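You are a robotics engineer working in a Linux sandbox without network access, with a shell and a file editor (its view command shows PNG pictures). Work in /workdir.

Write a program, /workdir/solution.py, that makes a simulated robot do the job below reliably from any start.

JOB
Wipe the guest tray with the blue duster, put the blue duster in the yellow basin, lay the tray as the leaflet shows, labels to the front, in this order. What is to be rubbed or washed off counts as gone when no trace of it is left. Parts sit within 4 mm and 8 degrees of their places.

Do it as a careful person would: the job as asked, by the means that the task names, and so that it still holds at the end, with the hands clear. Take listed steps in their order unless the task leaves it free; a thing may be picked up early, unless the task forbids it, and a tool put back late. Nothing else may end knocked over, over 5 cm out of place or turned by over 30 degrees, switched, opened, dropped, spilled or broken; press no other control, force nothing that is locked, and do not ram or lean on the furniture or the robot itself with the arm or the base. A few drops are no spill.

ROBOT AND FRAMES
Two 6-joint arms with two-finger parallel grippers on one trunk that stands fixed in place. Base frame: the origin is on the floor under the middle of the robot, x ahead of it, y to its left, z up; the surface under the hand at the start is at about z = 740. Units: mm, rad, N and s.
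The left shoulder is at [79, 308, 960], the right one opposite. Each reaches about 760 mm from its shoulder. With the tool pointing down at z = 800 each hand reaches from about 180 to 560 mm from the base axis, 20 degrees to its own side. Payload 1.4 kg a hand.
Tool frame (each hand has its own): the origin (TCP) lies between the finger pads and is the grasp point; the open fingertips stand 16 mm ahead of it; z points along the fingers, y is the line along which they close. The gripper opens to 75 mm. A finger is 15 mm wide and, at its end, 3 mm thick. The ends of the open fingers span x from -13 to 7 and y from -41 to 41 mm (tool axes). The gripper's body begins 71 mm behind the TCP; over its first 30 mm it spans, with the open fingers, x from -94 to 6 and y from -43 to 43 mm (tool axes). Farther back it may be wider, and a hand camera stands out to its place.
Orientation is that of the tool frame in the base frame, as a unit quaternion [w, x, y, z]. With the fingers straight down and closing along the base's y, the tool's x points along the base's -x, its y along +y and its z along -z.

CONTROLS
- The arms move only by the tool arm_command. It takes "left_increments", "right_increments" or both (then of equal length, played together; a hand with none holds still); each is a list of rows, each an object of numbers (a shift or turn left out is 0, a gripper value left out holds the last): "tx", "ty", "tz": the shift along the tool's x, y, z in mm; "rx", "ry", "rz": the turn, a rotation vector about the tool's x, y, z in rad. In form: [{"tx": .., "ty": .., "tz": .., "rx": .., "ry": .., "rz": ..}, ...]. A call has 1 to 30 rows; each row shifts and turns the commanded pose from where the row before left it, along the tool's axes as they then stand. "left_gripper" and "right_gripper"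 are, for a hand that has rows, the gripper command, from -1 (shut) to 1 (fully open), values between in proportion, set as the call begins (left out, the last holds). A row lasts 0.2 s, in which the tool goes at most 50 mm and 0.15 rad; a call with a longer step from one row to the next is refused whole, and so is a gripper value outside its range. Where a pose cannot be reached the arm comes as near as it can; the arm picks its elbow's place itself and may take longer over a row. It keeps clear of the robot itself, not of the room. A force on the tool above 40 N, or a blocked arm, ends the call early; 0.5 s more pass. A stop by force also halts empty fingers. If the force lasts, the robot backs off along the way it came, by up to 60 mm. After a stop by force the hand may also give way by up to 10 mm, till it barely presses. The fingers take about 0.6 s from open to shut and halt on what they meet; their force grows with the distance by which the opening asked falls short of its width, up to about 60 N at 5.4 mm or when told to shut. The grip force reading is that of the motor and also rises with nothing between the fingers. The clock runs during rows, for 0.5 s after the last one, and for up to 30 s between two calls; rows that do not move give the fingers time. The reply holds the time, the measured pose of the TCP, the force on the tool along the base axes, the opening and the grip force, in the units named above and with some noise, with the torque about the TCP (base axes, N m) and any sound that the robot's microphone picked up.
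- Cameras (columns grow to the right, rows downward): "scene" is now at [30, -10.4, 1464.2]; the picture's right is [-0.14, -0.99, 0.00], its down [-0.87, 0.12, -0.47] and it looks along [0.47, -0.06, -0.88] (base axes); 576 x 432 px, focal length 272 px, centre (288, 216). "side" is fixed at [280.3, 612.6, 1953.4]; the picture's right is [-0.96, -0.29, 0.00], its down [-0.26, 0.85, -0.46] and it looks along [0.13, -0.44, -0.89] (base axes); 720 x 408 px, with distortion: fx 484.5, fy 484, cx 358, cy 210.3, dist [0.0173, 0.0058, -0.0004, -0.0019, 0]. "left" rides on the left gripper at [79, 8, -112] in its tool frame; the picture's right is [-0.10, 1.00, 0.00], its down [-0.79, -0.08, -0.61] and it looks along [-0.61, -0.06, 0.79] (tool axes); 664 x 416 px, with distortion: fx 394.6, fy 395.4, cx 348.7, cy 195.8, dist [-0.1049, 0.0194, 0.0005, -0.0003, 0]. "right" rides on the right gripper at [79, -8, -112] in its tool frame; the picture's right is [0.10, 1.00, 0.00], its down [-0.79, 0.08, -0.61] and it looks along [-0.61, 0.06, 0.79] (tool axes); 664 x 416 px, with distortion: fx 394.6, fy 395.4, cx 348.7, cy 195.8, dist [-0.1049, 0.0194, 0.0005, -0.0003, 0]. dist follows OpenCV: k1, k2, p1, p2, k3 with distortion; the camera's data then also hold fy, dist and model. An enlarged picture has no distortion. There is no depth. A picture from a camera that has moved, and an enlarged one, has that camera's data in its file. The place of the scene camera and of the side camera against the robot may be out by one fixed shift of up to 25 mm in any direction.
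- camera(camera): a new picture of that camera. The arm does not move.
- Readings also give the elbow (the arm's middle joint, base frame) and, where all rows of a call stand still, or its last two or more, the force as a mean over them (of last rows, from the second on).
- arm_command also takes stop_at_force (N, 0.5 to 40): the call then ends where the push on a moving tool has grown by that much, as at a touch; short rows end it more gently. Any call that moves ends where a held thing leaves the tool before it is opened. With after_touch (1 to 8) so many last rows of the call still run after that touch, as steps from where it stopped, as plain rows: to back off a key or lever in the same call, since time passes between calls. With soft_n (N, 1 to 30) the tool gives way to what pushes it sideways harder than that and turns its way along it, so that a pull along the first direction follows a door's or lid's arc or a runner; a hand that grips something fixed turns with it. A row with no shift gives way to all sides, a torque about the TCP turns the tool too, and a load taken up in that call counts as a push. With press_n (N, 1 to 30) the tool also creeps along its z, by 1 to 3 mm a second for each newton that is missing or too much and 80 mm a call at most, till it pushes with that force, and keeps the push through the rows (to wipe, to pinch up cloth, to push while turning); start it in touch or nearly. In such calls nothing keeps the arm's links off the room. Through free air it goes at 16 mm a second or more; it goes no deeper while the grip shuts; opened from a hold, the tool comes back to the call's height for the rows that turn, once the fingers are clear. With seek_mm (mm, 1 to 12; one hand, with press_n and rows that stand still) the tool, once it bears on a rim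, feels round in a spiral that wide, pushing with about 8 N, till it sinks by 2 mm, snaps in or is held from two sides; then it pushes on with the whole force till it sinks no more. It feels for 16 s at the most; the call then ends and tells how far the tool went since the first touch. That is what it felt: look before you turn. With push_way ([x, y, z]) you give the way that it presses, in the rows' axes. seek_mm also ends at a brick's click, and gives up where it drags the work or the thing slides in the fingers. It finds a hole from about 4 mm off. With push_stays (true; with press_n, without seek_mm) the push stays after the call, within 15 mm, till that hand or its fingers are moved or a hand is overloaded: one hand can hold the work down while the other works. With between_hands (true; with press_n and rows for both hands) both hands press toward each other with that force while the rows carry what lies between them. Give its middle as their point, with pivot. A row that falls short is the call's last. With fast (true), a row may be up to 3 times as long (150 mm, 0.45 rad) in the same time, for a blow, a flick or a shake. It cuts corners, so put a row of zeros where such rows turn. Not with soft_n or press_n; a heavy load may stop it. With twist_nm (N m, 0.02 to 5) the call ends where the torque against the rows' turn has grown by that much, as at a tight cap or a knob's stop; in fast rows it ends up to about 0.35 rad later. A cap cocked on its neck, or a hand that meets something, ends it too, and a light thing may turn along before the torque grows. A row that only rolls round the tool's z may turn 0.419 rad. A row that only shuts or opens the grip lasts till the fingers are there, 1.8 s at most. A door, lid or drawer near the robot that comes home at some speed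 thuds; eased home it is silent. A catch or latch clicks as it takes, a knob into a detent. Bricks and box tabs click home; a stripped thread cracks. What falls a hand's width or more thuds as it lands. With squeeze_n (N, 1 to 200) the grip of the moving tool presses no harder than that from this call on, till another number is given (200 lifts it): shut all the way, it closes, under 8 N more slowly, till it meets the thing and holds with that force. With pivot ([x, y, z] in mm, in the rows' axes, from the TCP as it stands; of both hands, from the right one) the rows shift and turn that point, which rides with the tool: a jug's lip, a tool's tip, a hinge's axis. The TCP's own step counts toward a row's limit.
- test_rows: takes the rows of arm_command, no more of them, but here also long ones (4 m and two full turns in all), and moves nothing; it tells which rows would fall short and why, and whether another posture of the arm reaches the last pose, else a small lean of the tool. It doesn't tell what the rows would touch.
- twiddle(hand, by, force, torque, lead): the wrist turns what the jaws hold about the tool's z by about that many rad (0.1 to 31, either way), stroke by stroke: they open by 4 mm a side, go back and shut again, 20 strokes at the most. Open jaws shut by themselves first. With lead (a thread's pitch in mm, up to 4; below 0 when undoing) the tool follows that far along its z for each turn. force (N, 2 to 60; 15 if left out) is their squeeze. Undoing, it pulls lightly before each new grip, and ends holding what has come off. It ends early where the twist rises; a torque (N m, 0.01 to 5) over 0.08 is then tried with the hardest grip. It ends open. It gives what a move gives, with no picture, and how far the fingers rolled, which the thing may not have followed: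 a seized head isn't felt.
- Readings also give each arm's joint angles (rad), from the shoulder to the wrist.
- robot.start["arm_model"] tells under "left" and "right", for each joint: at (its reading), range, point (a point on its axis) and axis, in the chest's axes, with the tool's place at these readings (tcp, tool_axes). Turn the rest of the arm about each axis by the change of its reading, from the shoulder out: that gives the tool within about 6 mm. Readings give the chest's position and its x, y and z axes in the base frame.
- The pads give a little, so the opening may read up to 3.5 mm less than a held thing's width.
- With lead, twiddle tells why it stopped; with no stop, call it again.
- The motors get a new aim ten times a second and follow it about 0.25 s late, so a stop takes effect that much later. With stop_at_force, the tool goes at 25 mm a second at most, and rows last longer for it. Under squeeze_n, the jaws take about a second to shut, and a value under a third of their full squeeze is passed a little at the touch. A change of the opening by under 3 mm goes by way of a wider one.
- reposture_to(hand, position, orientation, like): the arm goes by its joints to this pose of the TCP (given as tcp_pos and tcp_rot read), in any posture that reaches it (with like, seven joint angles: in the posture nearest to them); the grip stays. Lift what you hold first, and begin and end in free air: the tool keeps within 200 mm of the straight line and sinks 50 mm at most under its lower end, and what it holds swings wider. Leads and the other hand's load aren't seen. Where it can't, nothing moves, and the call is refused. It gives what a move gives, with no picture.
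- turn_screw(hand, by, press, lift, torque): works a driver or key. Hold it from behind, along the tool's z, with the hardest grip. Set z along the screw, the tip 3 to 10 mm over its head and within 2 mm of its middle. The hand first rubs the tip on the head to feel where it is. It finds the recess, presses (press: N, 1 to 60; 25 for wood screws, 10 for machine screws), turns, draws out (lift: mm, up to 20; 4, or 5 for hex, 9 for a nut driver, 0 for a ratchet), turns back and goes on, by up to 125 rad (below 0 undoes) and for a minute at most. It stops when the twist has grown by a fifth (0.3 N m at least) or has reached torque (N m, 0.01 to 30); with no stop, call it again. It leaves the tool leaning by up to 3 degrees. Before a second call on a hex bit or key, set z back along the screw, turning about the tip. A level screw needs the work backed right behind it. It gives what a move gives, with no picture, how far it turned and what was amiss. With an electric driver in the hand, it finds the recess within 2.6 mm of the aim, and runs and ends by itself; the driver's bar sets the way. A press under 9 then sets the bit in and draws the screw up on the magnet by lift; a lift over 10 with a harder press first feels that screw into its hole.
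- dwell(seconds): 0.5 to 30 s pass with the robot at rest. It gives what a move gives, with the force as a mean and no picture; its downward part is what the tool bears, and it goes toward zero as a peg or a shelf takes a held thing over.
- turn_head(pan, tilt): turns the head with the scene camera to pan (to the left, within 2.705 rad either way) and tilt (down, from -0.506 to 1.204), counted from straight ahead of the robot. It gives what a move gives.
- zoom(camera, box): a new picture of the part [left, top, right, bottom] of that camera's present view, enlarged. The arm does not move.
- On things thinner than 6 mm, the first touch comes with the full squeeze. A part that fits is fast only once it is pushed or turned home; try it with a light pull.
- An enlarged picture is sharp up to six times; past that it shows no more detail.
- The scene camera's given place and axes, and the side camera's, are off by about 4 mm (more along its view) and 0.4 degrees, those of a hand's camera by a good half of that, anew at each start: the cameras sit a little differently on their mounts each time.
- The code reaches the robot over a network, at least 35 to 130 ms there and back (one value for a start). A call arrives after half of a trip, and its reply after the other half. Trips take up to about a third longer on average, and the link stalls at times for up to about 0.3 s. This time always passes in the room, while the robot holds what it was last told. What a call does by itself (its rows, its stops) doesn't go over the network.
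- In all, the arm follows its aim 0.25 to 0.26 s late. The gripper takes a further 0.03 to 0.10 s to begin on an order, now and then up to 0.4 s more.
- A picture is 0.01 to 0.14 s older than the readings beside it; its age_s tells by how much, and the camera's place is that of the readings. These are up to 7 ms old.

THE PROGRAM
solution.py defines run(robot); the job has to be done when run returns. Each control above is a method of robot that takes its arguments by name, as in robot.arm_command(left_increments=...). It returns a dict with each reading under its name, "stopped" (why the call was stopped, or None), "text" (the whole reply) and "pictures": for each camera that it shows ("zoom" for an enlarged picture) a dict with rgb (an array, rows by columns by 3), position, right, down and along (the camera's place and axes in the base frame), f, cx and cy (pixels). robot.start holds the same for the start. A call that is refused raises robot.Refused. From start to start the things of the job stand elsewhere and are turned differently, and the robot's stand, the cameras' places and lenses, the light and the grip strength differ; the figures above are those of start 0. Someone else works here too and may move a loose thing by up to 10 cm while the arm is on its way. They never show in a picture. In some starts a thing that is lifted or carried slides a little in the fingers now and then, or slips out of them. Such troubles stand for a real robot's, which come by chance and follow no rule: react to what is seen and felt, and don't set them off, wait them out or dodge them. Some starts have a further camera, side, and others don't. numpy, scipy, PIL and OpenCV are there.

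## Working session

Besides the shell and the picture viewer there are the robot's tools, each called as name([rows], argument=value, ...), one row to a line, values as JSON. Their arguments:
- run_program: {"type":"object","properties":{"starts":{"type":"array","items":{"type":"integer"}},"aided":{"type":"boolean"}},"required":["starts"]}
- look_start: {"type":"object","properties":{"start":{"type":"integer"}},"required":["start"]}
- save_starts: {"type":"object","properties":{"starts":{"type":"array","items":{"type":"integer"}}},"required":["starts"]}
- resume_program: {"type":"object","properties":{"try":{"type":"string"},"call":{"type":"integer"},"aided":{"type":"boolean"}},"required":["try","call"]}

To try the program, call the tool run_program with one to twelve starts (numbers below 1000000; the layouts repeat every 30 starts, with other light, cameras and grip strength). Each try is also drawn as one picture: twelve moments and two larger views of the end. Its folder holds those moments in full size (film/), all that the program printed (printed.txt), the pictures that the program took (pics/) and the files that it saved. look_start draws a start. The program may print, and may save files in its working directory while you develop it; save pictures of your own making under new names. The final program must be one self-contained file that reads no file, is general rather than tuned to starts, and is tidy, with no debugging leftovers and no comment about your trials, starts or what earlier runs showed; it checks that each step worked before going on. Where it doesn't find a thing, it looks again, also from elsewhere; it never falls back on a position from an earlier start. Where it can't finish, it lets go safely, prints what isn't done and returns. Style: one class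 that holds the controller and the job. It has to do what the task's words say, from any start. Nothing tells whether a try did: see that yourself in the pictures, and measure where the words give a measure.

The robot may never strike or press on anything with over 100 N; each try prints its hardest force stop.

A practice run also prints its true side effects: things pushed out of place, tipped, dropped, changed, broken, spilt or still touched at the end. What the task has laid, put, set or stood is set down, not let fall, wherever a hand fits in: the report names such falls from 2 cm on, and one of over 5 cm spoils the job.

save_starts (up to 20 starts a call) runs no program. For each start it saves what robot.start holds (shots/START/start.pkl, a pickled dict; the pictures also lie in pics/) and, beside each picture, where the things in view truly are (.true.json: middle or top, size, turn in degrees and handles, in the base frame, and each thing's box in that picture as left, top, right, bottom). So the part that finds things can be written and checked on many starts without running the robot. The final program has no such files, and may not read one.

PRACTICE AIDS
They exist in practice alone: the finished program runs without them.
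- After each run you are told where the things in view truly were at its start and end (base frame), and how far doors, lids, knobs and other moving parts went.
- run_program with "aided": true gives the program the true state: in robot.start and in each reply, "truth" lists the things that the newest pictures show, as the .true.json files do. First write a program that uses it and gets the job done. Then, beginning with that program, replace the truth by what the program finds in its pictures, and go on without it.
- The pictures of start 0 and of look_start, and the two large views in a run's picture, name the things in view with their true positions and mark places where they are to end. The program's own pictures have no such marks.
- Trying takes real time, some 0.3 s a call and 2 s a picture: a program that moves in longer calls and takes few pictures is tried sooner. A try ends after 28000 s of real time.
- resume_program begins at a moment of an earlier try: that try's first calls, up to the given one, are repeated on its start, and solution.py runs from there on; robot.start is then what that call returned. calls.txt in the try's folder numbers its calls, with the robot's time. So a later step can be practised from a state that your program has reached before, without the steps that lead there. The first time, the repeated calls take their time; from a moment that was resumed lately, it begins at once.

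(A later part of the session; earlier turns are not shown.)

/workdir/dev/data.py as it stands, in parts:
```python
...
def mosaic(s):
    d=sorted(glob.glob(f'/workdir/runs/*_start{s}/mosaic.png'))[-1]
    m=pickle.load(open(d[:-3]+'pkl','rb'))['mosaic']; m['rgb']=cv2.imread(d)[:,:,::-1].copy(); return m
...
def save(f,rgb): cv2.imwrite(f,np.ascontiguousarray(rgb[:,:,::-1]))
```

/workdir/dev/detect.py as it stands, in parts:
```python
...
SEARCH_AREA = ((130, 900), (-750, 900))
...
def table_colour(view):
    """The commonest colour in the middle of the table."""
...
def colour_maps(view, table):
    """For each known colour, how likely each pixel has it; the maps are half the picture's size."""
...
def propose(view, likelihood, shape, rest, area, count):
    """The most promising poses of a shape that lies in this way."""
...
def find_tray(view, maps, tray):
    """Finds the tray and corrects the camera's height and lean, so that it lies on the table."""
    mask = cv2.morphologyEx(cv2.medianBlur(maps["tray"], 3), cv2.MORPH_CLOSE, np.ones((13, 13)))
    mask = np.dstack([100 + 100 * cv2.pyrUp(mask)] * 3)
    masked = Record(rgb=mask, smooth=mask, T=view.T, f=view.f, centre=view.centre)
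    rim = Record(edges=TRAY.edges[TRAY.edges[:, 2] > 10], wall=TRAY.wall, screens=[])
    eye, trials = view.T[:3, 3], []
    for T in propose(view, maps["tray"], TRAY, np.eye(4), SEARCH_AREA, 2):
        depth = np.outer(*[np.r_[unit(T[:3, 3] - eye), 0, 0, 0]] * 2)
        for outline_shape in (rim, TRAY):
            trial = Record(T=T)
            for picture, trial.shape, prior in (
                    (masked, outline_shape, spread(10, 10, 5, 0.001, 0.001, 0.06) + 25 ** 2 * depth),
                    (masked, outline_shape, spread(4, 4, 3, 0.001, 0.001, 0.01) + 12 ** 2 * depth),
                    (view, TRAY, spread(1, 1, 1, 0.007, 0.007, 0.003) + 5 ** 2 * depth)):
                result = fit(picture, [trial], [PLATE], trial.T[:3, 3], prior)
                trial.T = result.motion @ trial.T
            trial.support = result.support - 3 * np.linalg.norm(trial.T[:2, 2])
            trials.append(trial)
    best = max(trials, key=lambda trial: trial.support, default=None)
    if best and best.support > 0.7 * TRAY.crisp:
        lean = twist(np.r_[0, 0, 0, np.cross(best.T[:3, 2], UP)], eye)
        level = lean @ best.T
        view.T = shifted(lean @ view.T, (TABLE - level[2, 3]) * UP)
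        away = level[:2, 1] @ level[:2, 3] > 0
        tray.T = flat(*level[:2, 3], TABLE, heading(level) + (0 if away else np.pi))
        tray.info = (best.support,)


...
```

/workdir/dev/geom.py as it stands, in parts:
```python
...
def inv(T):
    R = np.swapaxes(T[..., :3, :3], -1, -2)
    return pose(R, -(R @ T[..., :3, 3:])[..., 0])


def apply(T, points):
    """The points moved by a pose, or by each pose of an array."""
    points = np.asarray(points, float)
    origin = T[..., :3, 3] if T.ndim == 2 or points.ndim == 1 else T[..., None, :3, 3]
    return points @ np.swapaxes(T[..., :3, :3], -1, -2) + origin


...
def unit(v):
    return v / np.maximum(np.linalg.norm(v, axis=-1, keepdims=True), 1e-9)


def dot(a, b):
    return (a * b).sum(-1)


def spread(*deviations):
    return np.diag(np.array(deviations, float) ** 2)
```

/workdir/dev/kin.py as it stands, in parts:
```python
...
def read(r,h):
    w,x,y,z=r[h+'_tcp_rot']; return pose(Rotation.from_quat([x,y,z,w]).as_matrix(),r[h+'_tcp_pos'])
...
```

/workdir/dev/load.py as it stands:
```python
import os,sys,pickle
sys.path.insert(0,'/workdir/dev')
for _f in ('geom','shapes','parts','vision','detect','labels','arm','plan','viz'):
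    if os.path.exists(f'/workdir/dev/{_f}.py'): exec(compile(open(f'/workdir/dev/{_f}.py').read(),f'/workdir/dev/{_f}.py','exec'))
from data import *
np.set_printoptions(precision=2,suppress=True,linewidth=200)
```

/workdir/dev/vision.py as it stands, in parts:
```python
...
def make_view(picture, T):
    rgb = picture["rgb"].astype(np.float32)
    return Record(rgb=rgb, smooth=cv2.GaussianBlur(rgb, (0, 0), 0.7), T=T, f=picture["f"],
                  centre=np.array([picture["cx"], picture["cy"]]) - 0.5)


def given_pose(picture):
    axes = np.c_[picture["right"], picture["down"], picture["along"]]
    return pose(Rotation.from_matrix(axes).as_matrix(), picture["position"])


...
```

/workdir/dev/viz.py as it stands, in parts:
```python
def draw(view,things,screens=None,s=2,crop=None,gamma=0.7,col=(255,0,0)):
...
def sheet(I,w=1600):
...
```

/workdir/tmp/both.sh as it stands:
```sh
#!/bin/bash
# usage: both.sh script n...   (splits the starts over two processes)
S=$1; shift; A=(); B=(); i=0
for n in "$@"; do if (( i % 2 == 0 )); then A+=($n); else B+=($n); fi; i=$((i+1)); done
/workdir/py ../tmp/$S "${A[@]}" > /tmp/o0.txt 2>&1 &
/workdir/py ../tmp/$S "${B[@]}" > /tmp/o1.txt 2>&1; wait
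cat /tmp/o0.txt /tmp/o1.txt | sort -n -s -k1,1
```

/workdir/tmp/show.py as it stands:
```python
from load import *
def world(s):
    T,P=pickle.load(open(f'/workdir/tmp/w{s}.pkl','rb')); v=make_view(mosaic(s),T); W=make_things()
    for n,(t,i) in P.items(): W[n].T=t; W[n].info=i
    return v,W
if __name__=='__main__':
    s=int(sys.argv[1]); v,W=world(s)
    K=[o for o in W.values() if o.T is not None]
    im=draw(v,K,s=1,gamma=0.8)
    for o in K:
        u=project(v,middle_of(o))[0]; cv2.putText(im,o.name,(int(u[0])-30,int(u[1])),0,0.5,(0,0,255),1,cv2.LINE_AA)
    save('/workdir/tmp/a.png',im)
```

View /workdir/tmp/a.png

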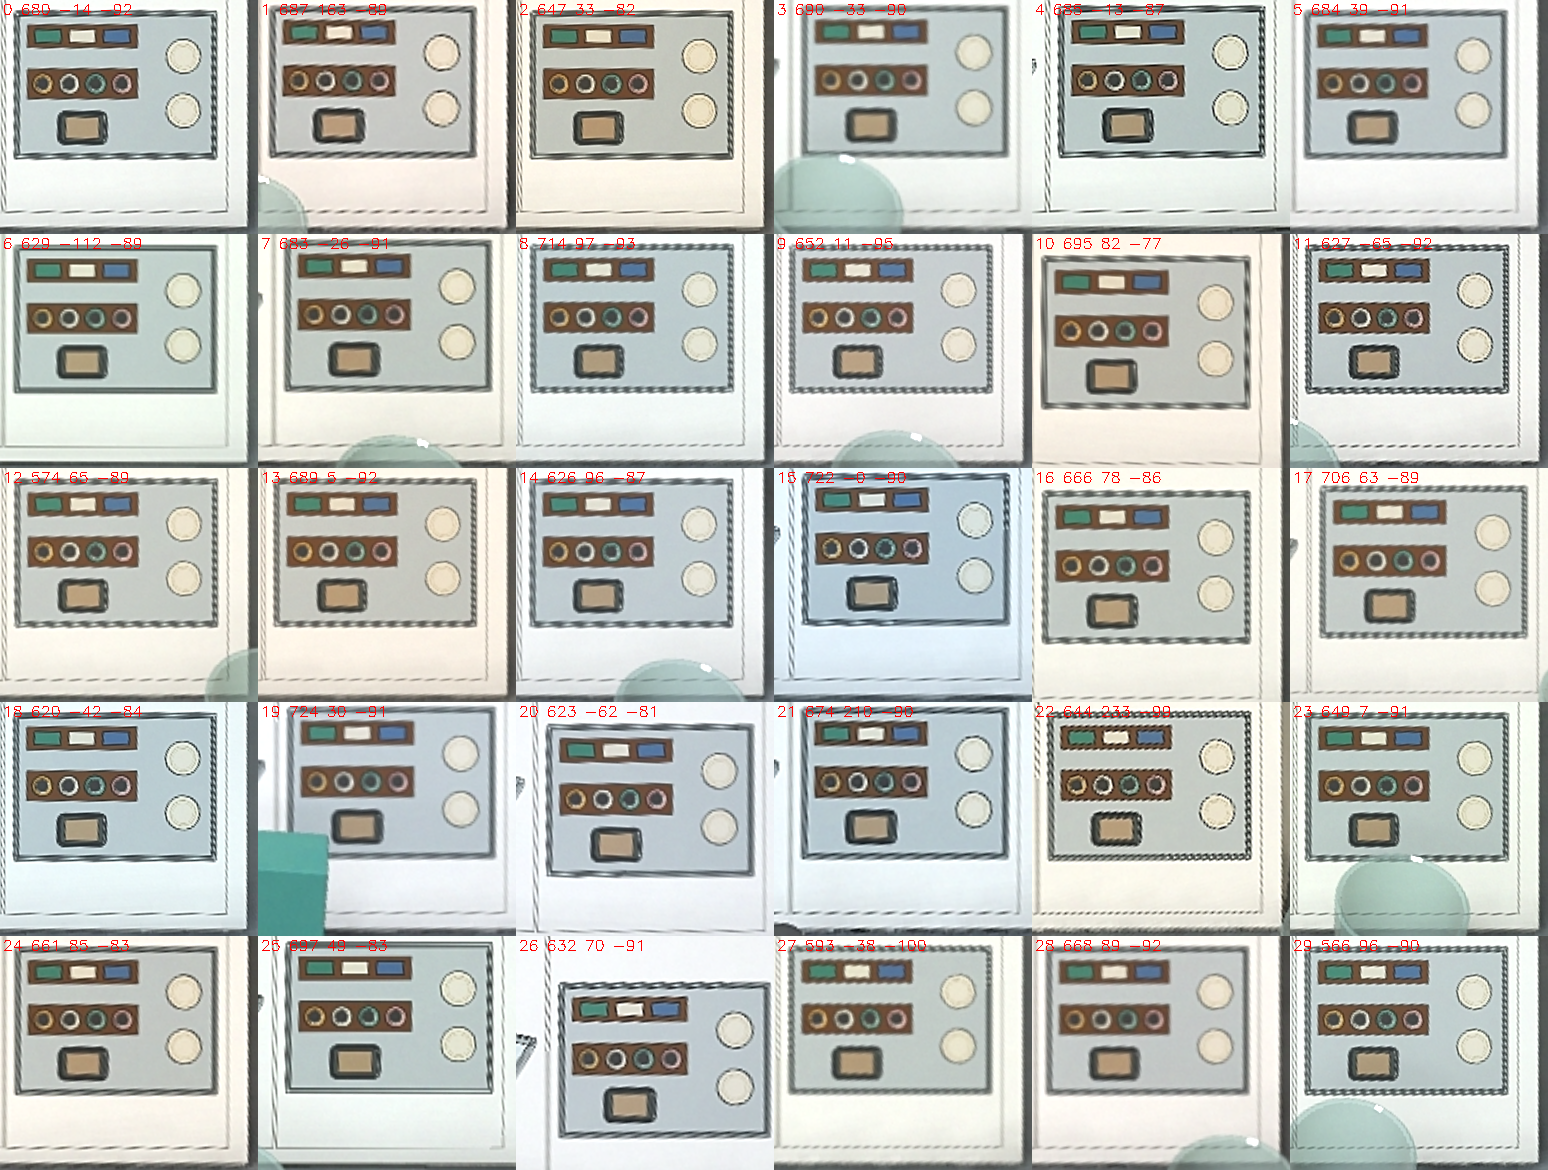

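```bash
cd /workdir && cat > tmp/t.py <<'E'
import sys; sys.path.insert(0,'/workdir/tmp')
from show import *
I=[]
for s in (1,7,20):
    m=mosaic(s); view=make_view(m,given_pose(m)); maps=colour_maps(view,table_colour(view)); eye=view.T[:3,3]
    mask = cv2.morphologyEx(cv2.medianBlur(maps["tray"], 3), cv2.MORPH_CLOSE, np.ones((13, 13)))
    mask = np.dstack([100 + 100 * cv2.pyrUp(mask)] * 3)
    masked = Record(rgb=mask, smooth=mask, T=view.T, f=view.f, centre=view.centre)
    rim = Record(edges=TRAY.edges[TRAY.edges[:, 2] > 10], wall=TRAY.wall, screens=[])
    for T in propose(view, maps["tray"], TRAY, np.eye(4), SEARCH_AREA, 1):
        depth = np.outer(*[np.r_[unit(T[:3, 3] - eye), 0, 0, 0]] * 2)
        for outline_shape in (rim, TRAY):
            trial = Record(T=T)
            for picture, trial.shape, prior in (
                    (masked, outline_shape, spread(10, 10, 5, 0.001, 0.001, 0.06) + 25 ** 2 * depth),
                    (masked, outline_shape, spread(4, 4, 3, 0.001, 0.001, 0.01) + 12 ** 2 * depth),
                    (view, TRAY, spread(1, 1, 1, 0.007, 0.007, 0.003) + 5 ** 2 * depth)):
                result = fit(picture, [trial], [PLATE], trial.T[:3, 3], prior)
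                trial.T = result.motion @ trial.T
                print(s,trial.T[:3,3],trial.T[:2,2]*1000,round(result.support,2),result.count)
            I.append(draw(view,[trial],s=1,crop=20))
    I.append(draw(masked,[trial],s=1,crop=20))
save('/workdir/tmp/a.png',sheet(I,1800))
E
./py ../tmp/t.py
```

```text
1 [363.6  120.77 768.18] [0.32 0.35] 0.68 302
1 [363.53 120.74 768.31] [0.65 0.7 ] 0.68 302
1 [367.06 124.68 760.4 ] [-20.95   8.83] 0.63 392
1 [386.6  135.31 733.71] [0.39 0.35] 0.54 392
1 [386.55 135.29 733.82] [0.75 0.71] 0.55 392
1 [387.02 136.1  732.48] [-1.38  6.29] 0.74 392
7 [386.45 -56.14 777.05] [ 0.01 -0.22] 0.67 303
7 [386.43 -56.15 777.08] [ 0.05 -0.43] 0.67 303
7 [385.88 -56.35 778.09] [-0.43 -2.75] 0.59 392
7 [412.02 -56.94 741.52] [-0.03 -0.32] 0.54 392
7 [412.02 -56.94 741.54] [-0.05 -0.61] 0.54 392
7 [413.58 -59.19 738.14] [-13.49  -6.52] 0.75 392
20 [336.99 -55.72 777.91] [-0.02 -0.28] 0.72 286
20 [336.97 -55.74 777.95] [-0.01 -0.55] 0.72 286
20 [336.89 -55.69 778.36] [-2.4  -0.13] 0.63 346
20 [359.7  -51.54 745.12] [-0.06 -0.28] 0.57 381
20 [359.7  -51.55 745.12] [-0.09 -0.53] 0.57 381
20 [360.77 -51.   743.08] [-10.54   1.06] 0.72 382
```

View /workdir/tmp/a.png

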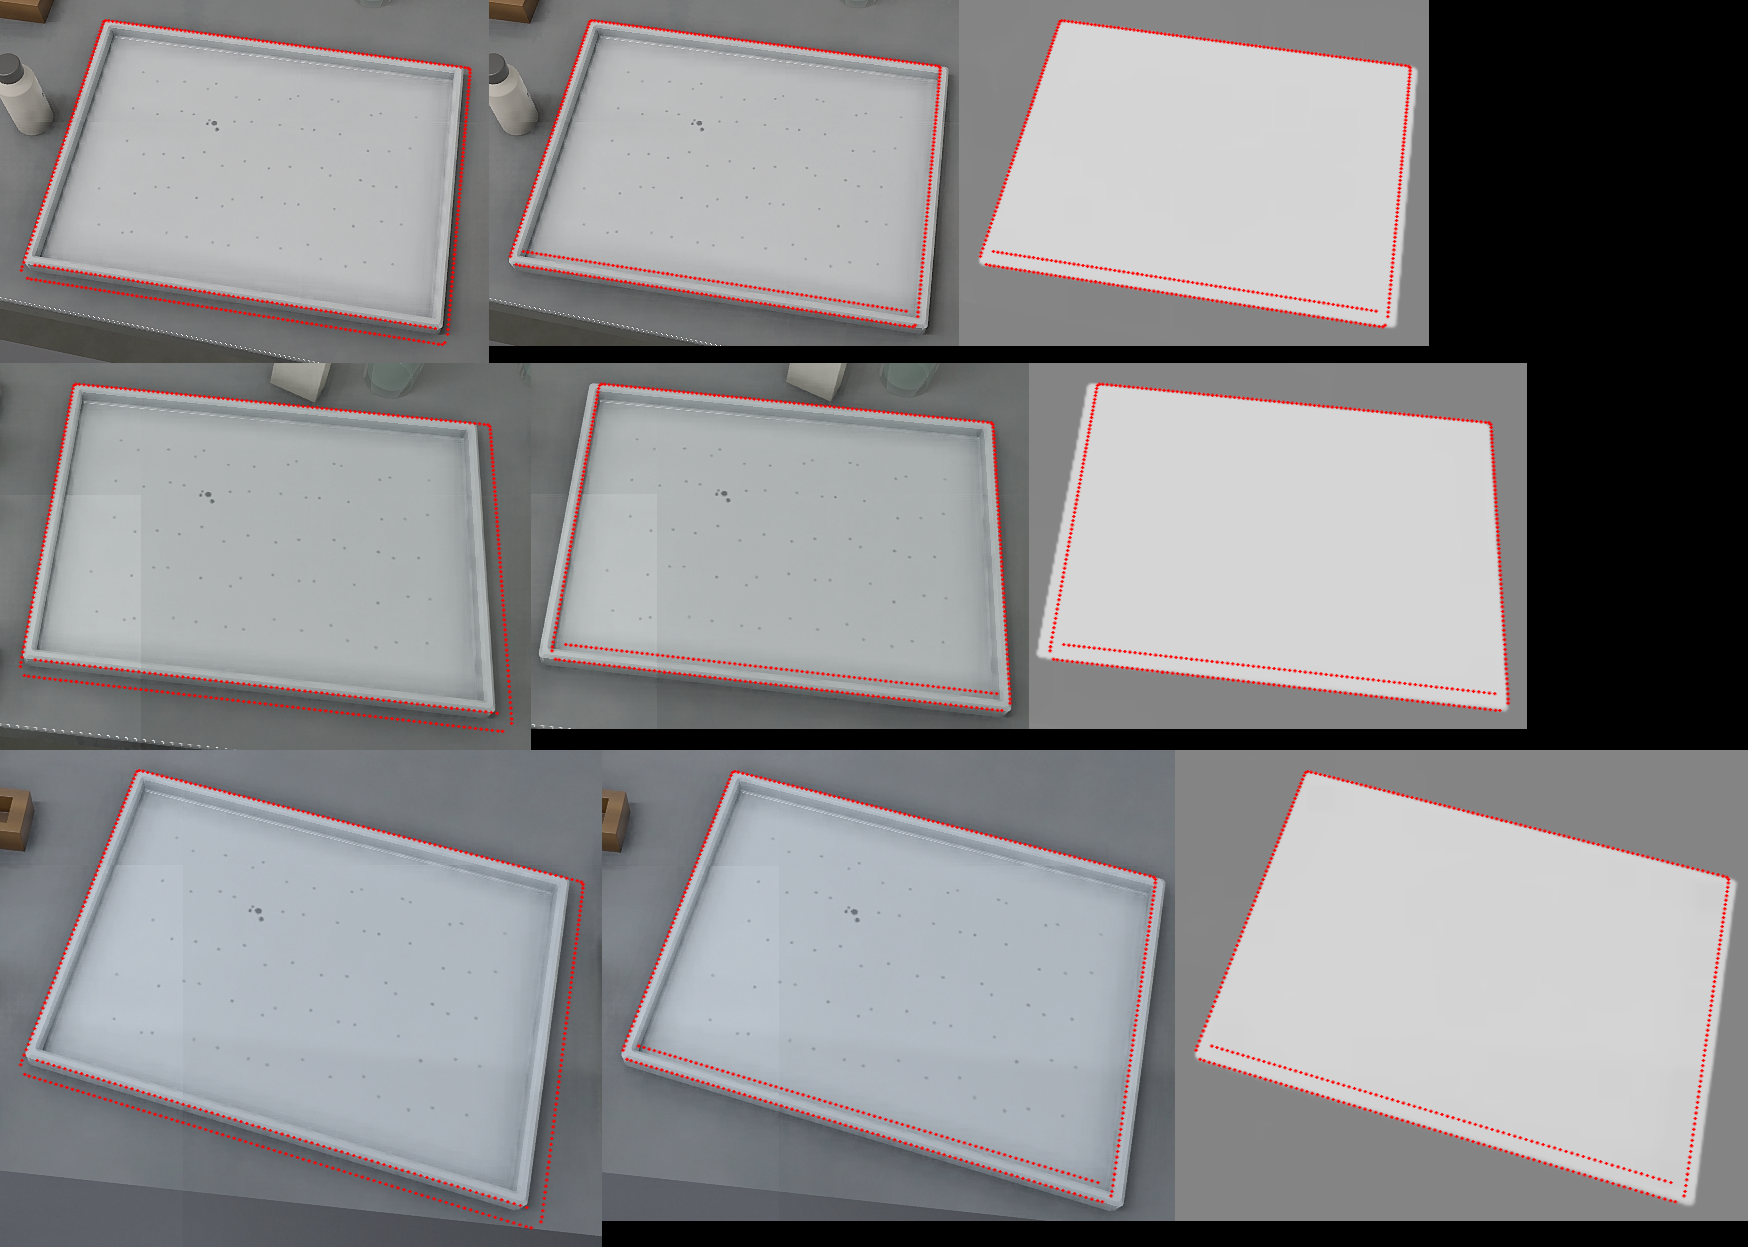

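```bash
cd /workdir && python3 - <<'E'
p='dev/detect.py'; s=open(p).read()
a=s.index("    rim = Record(edges"); b=s.index("    best = max(trials")
s=s[:a]+'''    eye, trials = view.T[:3, 3], []
    for T in propose(view, maps["tray"], TRAY, np.eye(4), SEARCH_AREA, 2):
        averted = TRAY.edges[:, 6:9] @ unit(apply(inv(T), eye)) < 0.25
        rim = Record(edges=TRAY.edges[averted], wall=TRAY.wall, screens=[])
        depth = np.outer(*[np.r_[unit(T[:3, 3] - eye), 0, 0, 0]] * 2)
        trial = Record(T=T)
        for picture, trial.shape, prior in (
                (masked, rim, spread(10, 10, 5, 0.001, 0.001, 0.06) + 25 ** 2 * depth),
                (masked, rim, spread(4, 4, 3, 0.004, 0.004, 0.01) + 12 ** 2 * depth),
                (view, TRAY, spread(1, 1, 1, 0.007, 0.007, 0.003) + 5 ** 2 * depth)):
            result = fit(picture, [trial], [PLATE], trial.T[:3, 3], prior)
            trial.T, trial.support = result.motion @ trial.T, result.support
        trials.append(trial)
'''+s[b:]
open(p,'w').write(s)
E
tmp/both.sh det.py $(seq 0 29) | sed -e "s/('leaflet', [^)]*)//" -e 's/weak.*//' | cut -c1-150
```

```text
0 [0.6 0.6 2.1] missing [] shift [3. 0.] scale 0.9998 rms 0.3 [] 
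1 [0.5 1.5 6.3] missing ['basin', 'shampoo'] shift [32.  3.] scale 1.0195 rms 5.4 [('bottle stand', 3.2, 0), ('conditioner', 2.8, 0), ('shower gel', 5
2 [0.4 0.6 2.4] missing [] shift [8. 5.] scale 1.0004 rms 0.5 [] 
3 [0.5 1.4 9.4] missing ['basin', 'bottle stand', 'front coaster', 'shower gel', 'shampoo', 'body lotion', 'back glass', 'front glass'] shift [11.  4.
4 [ 0.5  1.5 10.6] missing ['basin', 'bottle stand', 'vanity kit', 'shower gel', 'shampoo', 'back glass', 'front glass'] shift [13.  6.] scale 1.0211 
5 [0.4 0.5 1.9] missing [] shift [-2.  4.] scale 1.0004 rms 0.5 [] 
6 [0.4 1.5 9.4] missing ['basin', 'shampoo'] shift [17. 15.] scale 1.0269 rms 6.2 [('tray', 5.1, 0), ('bottle stand', 8.9, -1), ('conditioner', 3.8, 0
7 [0.4 1.4 9.8] missing ['basin', 'bottle stand', 'shampoo', 'soap', 'back glass', 'front glass'] shift [ 9. 10.] scale 1.0292 rms 6.0 [('tray', 4.3, 
8 [0.5 0.6 2.5] missing [] shift [-4. -9.] scale 1.0005 rms 0.6 [] 
9 [0.4 0.6 2.5] missing [] shift [ 1. -1.] scale 1.0007 rms 0.5 [] 
10 [0.4 1.6 9.7] missing ['leaflet', 'basin', 'bottle stand', 'shower gel', 'shampoo', 'back glass', 'front glass'] shift [18. 11.] scale 1.0290 rms 5
11 [0.4 1.4 7.2] missing ['bottle stand', 'shampoo', 'front glass'] shift [10. 10.] scale 1.0294 rms 6.0 [('tray', 4.4, 0), ('basin', 16.8, 0), ('show
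12 [0.4 0.9 2.4] missing ['shampoo'] shift [-2.  7.] scale 1.0009 rms 1.0 [('soap dish', 3.2, 0)] 
13 [ 0.5  1.8 10.5] missing ['basin', 'bottle stand', 'shampoo', 'front glass'] shift [12.  1.] scale 1.0281 rms 5.7 [('tray', 3.3, 0), ('conditioner'
14 [ 0.6  1.8 10.1] missing ['leaflet', 'bottle stand', 'vanity kit', 'dental kit', 'conditioner', 'shower gel', 'shampoo', 'back glass', 'front glass
15 [0.5 1.5 8.8] missing ['basin', 'bottle stand', 'shower gel'] shift [24. 13.] scale 1.0275 rms 5.1 [('tray', 5.3, 0), ('conditioner', 6.0, 0), ('bo
16 [ 0.5  1.5 10. ] missing ['basin', 'carton rack', 'shampoo', 'soap'] shift [18.  7.] scale 1.0262 rms 5.3 [('tray', 6.5, 0), ('bottle stand', 4.9, 
17 [ 0.4  1.7 10.1] missing ['basin', 'bottle stand', 'vanity kit', 'dental kit', 'conditioner', 'shower gel', 'shampoo', 'body lotion', 'front glass'
18 [0.4 0.6 2.3] missing [] shift [2. 5.] scale 1.0003 rms 0.5 [] 
19 [0.4 1.6 9.7] missing ['basin', 'bottle stand', 'front coaster', 'shower cap', 'dental kit', 'shampoo', 'soap'] shift [12. 10.] scale 1.0302 rms 5.
20 [ 0.5  1.5 10.1] missing ['basin', 'shampoo', 'soap', 'front glass'] shift [18. 13.] scale 1.0283 rms 6.0 [('tray', 6.9, 0), ('bottle stand', 5.3, 
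21 [0.4 1.5 7.3] missing ['basin', 'shampoo'] shift [25. 13.] scale 1.0251 rms 5.3 [('tray', 5.1, 0), ('bottle stand', 4.8, 0), ('shower gel', 8.1, 0)
22 [0.5 1.6 6.1] missing ['shampoo', 'body lotion', 'soap', 'front glass'] shift [21.  7.] scale 1.0245 rms 5.9 [('tray', 3.1, 0), ('basin', 12.9, 0),
23 [0.4 0.6 3.1] missing [] shift [-4.  0.] scale 1.0001 rms 0.5 [] 
24 [0.4 0.7 2.1] missing [] shift [ 0. -6.] scale 0.9997 rms 0.5 [] 
25 [0.5 1.6 8.6] missing ['basin', 'carton rack', 'bottle stand', 'shower cap', 'shower gel', 'shampoo', 'back glass', 'front glass'] shift [11.  8.] 
26 [0.4 1.4 9. ] missing ['basin', 'shampoo', 'front glass'] shift [12.  1.] scale 1.0310 rms 6.9 [('tray', 3.7, 0), ('bottle stand', 7.7, 0), ('condi
27 [0.4 1.1 2.2] missing [] shift [4. 2.] scale 1.0005 rms 0.9 [('soap dish', 2.8, 0)] 
28 [0.5 1.7 8. ] missing ['basin', 'bottle stand', 'shampoo', 'front glass'] shift [10.  1.] scale 1.0270 rms 6.0 [('tray', 3.2, 0), ('conditioner', 6
29 [0.4 1.1 2.5] missing ['dental kit', 'conditioner'] shift [-0.  5.] scale 1.0006 rms 1.0 [('soap dish', 3.2, 0)] 
```

```bash
cd /workdir && python3 - <<'E'
p='dev/detect.py'; s=open(p).read()
s=s.replace('''        averted = TRAY.edges[:, 6:9] @ unit(apply(inv(T), eye)) < 0.25
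''','''        points, outward = TRAY.edges[:, :3], TRAY.edges[:, 6:9]
        averted = (dot(outward, points) > 0) & (dot(outward, unit(apply(inv(T), eye) - points)) < 0.1)
''')
open(p,'w').write(s)
E
tmp/both.sh det.py $(seq 0 29) | sed -e "s/('leaflet', [^)]*)//" -e 's/weak.*//' | cut -c1-150
```

```text
0 [0.4 0.6 1.9] missing [] shift [3. 0.] scale 0.9998 rms 0.3 [] 
1 [0.4 0.9 1.8] missing [] shift [5. 2.] scale 1.0007 rms 1.2 [('soap dish', 4.1, 0)] 
2 [0.3 0.5 2.6] missing [] shift [8. 5.] scale 1.0004 rms 0.5 [] 
3 [0.3 0.9 2.1] missing [] shift [-4. -4.] scale 1.0006 rms 0.7 [] 
4 [0.4 0.6 2.4] missing [] shift [-1. -4.] scale 0.9998 rms 0.4 [] 
5 [0.4 0.5 1.9] missing [] shift [-2.  4.] scale 1.0004 rms 0.5 [] 
6 [0.4 0.5 1.9] missing [] shift [2. 9.] scale 1.0000 rms 0.5 [] 
7 [0.4 0.5 2.3] missing [] shift [-5.  4.] scale 0.9998 rms 0.4 [] 
8 [0.4 0.6 2.7] missing [] shift [-4. -9.] scale 1.0005 rms 0.6 [] 
9 [0.4 0.5 2.2] missing [] shift [ 1. -1.] scale 1.0007 rms 0.5 [] 
10 [0.4 0.5 2.1] missing [] shift [4. 3.] scale 1.0002 rms 0.4 [] 
11 [0.4 0.5 2.1] missing [] shift [-3.  4.] scale 1.0014 rms 1.0 [('soap dish', 3.2, 0)] 
12 [0.3 0.8 2.1] missing ['shampoo'] shift [-2.  7.] scale 1.0009 rms 1.0 [('soap dish', 3.2, 0)] 
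13 [0.4 0.5 2.3] missing [] shift [-4. -6.] scale 1.0003 rms 1.2 [('soap dish', 4.2, 0)] 
14 [0.4 0.5 2.5] missing [] shift [8. 7.] scale 1.0007 rms 0.6 [] 
15 [0.4 0.5 2.3] missing [] shift [8. 4.] scale 1.0015 rms 1.1 [('soap dish', 3.5, 1)] 
16 [0.4 0.9 2.3] missing [] shift [ 1. -4.] scale 1.0003 rms 0.5 [] 
17 [0.4 0.5 2.6] missing [] shift [-1. -5.] scale 1.0006 rms 0.6 [] 
18 [0.3 0.5 2.1] missing [] shift [2. 5.] scale 1.0003 rms 0.5 [] 
19 [0.3 0.5 2.4] missing [] shift [ 0. -4.] scale 1.0008 rms 1.0 [('soap dish', 3.3, 0)] 
20 [0.4 0.5 2.1] missing [] shift [5. 6.] scale 1.0001 rms 0.3 [] 
21 [0.3 0.5 2. ] missing [] shift [6. 4.] scale 1.0007 rms 1.0 [('soap dish', 3.4, 0)] 
22 [0.4 0.5 2.2] missing ['shampoo', 'body lotion'] shift [3. 2.] scale 1.0002 rms 0.5 [] 
23 [0.4 0.5 2.4] missing [] shift [-4.  0.] scale 1.0001 rms 0.5 [] 
24 [0.4 0.5 1.9] missing [] shift [ 0. -6.] scale 0.9997 rms 0.5 [] 
25 [0.4 0.5 2. ] missing [] shift [-4. -2.] scale 1.0014 rms 0.9 [('soap dish', 2.9, 0)] 
26 [0.4 0.5 2. ] missing ['vanity kit'] shift [  2. -10.] scale 1.0000 rms 0.4 [] 
27 [0.3 1.1 2.1] missing [] shift [4. 2.] scale 1.0005 rms 0.9 [('soap dish', 2.8, 0)] 
28 [0.3 1.4 2.7] missing [] shift [-9. -7.] scale 1.0013 rms 0.7 [] 
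29 [0.4 1.1 2.4] missing ['dental kit', 'conditioner'] shift [-0.  5.] scale 1.0006 rms 1.0 [('soap dish', 3.2, 0)] 
```

```bash
cd /workdir
cat tmp/err.py tmp/errfit.py; sed -n 1,60p tmp/e3.py | head -5; cat tmp/e2.py | head -50
```

```text
exec(open('/workdir/tmp/pm.py').read())
P,V,WS=pickle.load(open('/workdir/tmp/bundle.pkl','rb'))
def finger(side,gap):
    def cut(z,back,thick,lean): return [[x,side*(gap/2+y),z] for x in (7,back) for y in (lean,thick)]
    return [convex(cut(16,-7,3,0)+cut(-15,-35,10,0)),convex(cut(-15,-35,10,0)+cut(-45,-72,28,0)),convex(cut(-45,-72,28,0)+cut(-52,-97,28,0)+cut(-70,-97,28,0))]
def grip(gap): return Record(screens=finger(1,gap)+finger(-1,gap)+[box((-97,8),(-45,45),(-85,-64))],halo=4)
out=[]
for s in (0,1,3,4):
    for l in pickle.load(open(f'../runs/007_start{s}/hand.pkl','rb')):
        p=dict(l['pic']); K=np.array([[p['f'],0,p['cx']-.5],[0,p['fy'],p['cy']-.5],[0,0,1]]); K2=K.copy(); K2[1,1]=K2[0,0]=p['f']
        p['rgb']=cv2.undistort(p['rgb'],K,np.array(p['dist']),None,K2)
        v=make_view(p,given_pose(p)); T0=v.T.copy(); M=inv(l['T'])@T0; W=WS[s]; G=Record(shape=grip(75),T=l['T'])
        best=None
        for prior in (diag(8,8,8,.05,.05,.05),diag(3,3,3,.01,.01,.01),diag(3,3,3,.01,.01,.01)):
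            G.T=v.T@inv(M); f=locate(v,W,prior,W+[G])
        d=between(l['T'],v.T@inv(M)); sd=np.sqrt(np.diag(np.linalg.inv(f.information+1e-6*np.eye(6))))
        out.append(dict(s=s,h=l['h'],q=l['q'],qc=l['qc'],T=l['T'],cam=v.T,cam0=T0,info=f.information,sup=f.support))
        if s==4 and len(out)%3==0: print(s,l['h'],l['q'],d[:3].round(1),np.degrees(d[3:]).round(1),'%.2f'%f.support,f.count,sd[:3].round(1))
print(np.percentile([o['sup'] for o in out],[0,5,10,25,50,90]))
pickle.dump(out,open('/workdir/tmp/err.pkl','wb'))
from load import *
import kin
D=pickle.load(open('/workdir/tmp/err.pkl','rb'))
def chain(h,q):
    A=rz(q[0]); o=np.array([60,300*kin.SIGN[h],960.]); O=[o];X=[UP]; p=o+A@[20,0,0]
    for k,l in ((1,[0,0,264]),(2,[-60,0,245]),(3,[0,0,74])):
        O.append(p);X.append(A[:,1]); A=A@ry(q[k]); p=p+A@l
    O.append(p);X.append(A[:,0]);A=A@rx(q[4]);O.append(p);X.append(A[:,2]);A=A@rz(q[5])
    return np.array(O),np.array(X),pose(A,p+A@[44,0,166.3])
def torque(h,q):
    O,X,T=chain(h,q); C=[(O[1]+O[2])/2,(O[2]+O[3])/2,O[4],apply(T,[-44,0,-100]),apply(T,[-44,0,-100])]; m=[1.3,1.0,0.45,0.4,0.6]
    return np.array([0]+[sum(X[j]@np.cross(C[i]-O[j],[0,0,-9.81*m[i]]) for i in range(j-1,5))/1000 for j in range(1,6)])
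def feats(d,prev,use):
    O,X,T=chain(d['h'],d['q']); c=d['cam0'][:3,3]; J=np.r_[np.cross(X,c-O).T,X.T]; F={}
    F['off']=(J,[.03]*6)
    F['mount']=(np.kron(np.eye(2),T[:3,:3]),[2.5]*3+[.004]*3)
    B=np.eye(6); B[:3,3:]=np.cross(np.eye(3),c-O[0]).T; F['base']=(B,[2]*3+[.005]*3)
    tq=torque(d['h'],d['q']); F['flex']=(J*tq,[.001,.003,.003,.01,.01,.01])
    F['dir']=(J*np.sign(d['q']-prev),[.005]*6); F['load']=(J*np.tanh(tq/0.1),[.005]*6)
    F['gain']=(J*(d['q']-[0,.6,1.3,1.2,0,0]),[.01]*6)
    F['sin']=(np.c_[J*np.sin(d['q']),J*np.cos(d['q'])],[.01]*12)
    F['sin2']=(np.c_[J*np.sin(2*d['q']),J*np.cos(2*d['q'])],[.005]*12)
    Bt=np.eye(6); Bt[:3,3:]=np.cross(np.eye(3),c-T[:3,3]).T; F['tool']=(Bt@np.kron(np.eye(2),T[:3,:3]),[3]*3+[.03]*3)
    F['len']=(np.r_[np.array([unit(O[2]-O[1]),unit(O[3]-O[2]),unit(O[4]-O[3]),X[1]]).T,np.zeros((3,4))],[1.5]*4)
    return np.hstack([F[u][0] for u in use]),np.concatenate([F[u][1] for u in use]),Bt
if __name__=='__main__':
  for use in (['off'],['off','mount'],['off','mount','base'],['off','mount','base','flex'],['off','mount','base','dir'],['off','mount','base','load'],['off','mount','base','gain'],['off','mount','base','tool'],['off','mount','base','flex','dir'],['off','mount','base','flex','dir','load'],['off','mount','base','flex','dir','load','gain'],['off','mount','base','flex','dir','load','sin','sin2'],['off','mount','base','flex','dir','load','len'],['off','mount','base','flex','dir','load','tool']):
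    res=[];TH=[]
    for s in (0,1,3,4):
      for h in('left','right'):
        S=[d for d in D if d['s']==s and d['h']==h]; prev=[kin.ik(h,kin.down([300,250*kin.SIGN[h],980]))]+[d['q'] for d in S]
        A=[];Y=[];Wt=[];B=[];good=[]
        for d,p in zip(S,prev):
            F,sg,Bt=feats(d,p,use); C=np.linalg.inv(d['info']+np.linalg.inv(spread(30,30,30,.1,.1,.1)))
            if np.sqrt(np.trace(C[:3,:3]))>5: continue
            A.append(F);Y.append(between(d['cam0'],d['cam']));Wt.append(np.linalg.inv(4*C+spread(.5,.5,.5,.002,.002,.002)));B.append(np.linalg.inv(Bt));good.append(np.sqrt(np.trace(C[:3,:3]))<1.2)
        H=sum(a.T@w@a for a,w in zip(A,Wt))+np.diag(1/sg**2); b=sum(a.T@w@y for a,w,y in zip(A,Wt,Y)); TH.append(np.linalg.solve(H,b))
        for a,w,y,bt,g in zip(A,Wt,Y,B,good):
            if g: res.append(bt@(y-a@np.linalg.solve(H-a.T@w@a,b-a.T@w@y)))
    res=np.array(res); r=np.sqrt((res**2).mean(0)); print(use,len(res),r[:3],np.degrees(r[3:]))
    if len(use)==6: 
        TH=np.array(TH); TH[:,[6,7,8,12,13,14]]/=1000; np.set_printoptions(linewidth=260); print((TH*1000).round().astype(int))
import pickle
def run(robot):
    r=robot.start; log=[]
    TR={t['name']:t for t in r['truth']}; c=np.array(TR['guest tray']['centre'])
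    C={h:read(r,h) for h in SIGN}; Q={h:joints(r,h) for h in SIGN}
import pickle
def run(robot):
    r=robot.start; log=[]; out={}
    tray=[t for t in r['truth'] if t['name']=='guest tray'][0]; c=np.array(tray['centre'])
    C={h:read(r,h) for h in SIGN}; Q={h:joints(r,h) for h in SIGN}
    def goq(h,q,tail=0):
        n=int(max(np.abs(q-Q[h]).max()/0.07,1))+1
        P=[fk(h,Q[h]+(q-Q[h])*k/n) for k in range(1,n+1)]
        while any(np.linalg.norm(list(x.values())[:3])>49 or np.linalg.norm(list(x.values())[3:])>0.148 for x in rows(C[h],P)):
            n+=1; P=[fk(h,Q[h]+(q-Q[h])*k/n) for k in range(1,n+1)]
        R=rows(C[h],P)
        for i in range(0,n,30):
            r=robot.arm_command(**{h+'_increments':R[i:i+30]})
            if r['stopped']: print('STOP',r['stopped'])
        C[h]=P[-1];Q[h]=q; return r
    def park(h): return goq(h,np.array([1.75*SIGN[h],-0.2,1.9,1.4,0,0]))
    for h in SIGN: park(h)
    r=robot.turn_head(pan=float(np.arctan2(c[1],c[0])*0.7),tilt=1.05)
    robot.camera(camera='scene')
    for j in range(3):
        for i in range(4):
            robot.zoom(camera='scene',box=[144*i,108*j,144*i+144,108*j+108])
    if int(c[0]) in (401,386,416,428):
        rng=np.random.default_rng(int(c[0]))
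        for h in SIGN:
            goq(h,ik(h,down([300,250*SIGN[h],980])))
            k=0
            while k<24:
                p=c+[rng.uniform(-90,90),rng.uniform(-130,130),rng.uniform(135,210)]
                T=pose(rot([*rng.normal(0,0.2,2),0]),p)@down([0,0,0],rng.uniform(-2.5,2.5))
                q=ik(h,T)
                if q is None: continue
                cam=(T@[79,0,-113,1])[:3]; al=T[:3,:3]@[-.45,0,.89]; hit=cam+al*(745-cam[2])/al[2]
                if np.linalg.norm(hit[:2]-c[:2])>70: continue
                k+=1
                r=goq(h,q); p=robot.camera(camera=h)['pictures'][h]
                log.append(dict(h=h,qc=q,q=joints(r,h),T=read(r,h),pic=p))
            goq(h,ik(h,down([300,250*SIGN[h],980]))); park(h)
        pickle.dump(log,open('hand.pkl','wb'))
        for pan in (1.2,-1.2):
            robot.turn_head(pan=pan,tilt=0.7); robot.camera(camera='scene')
```

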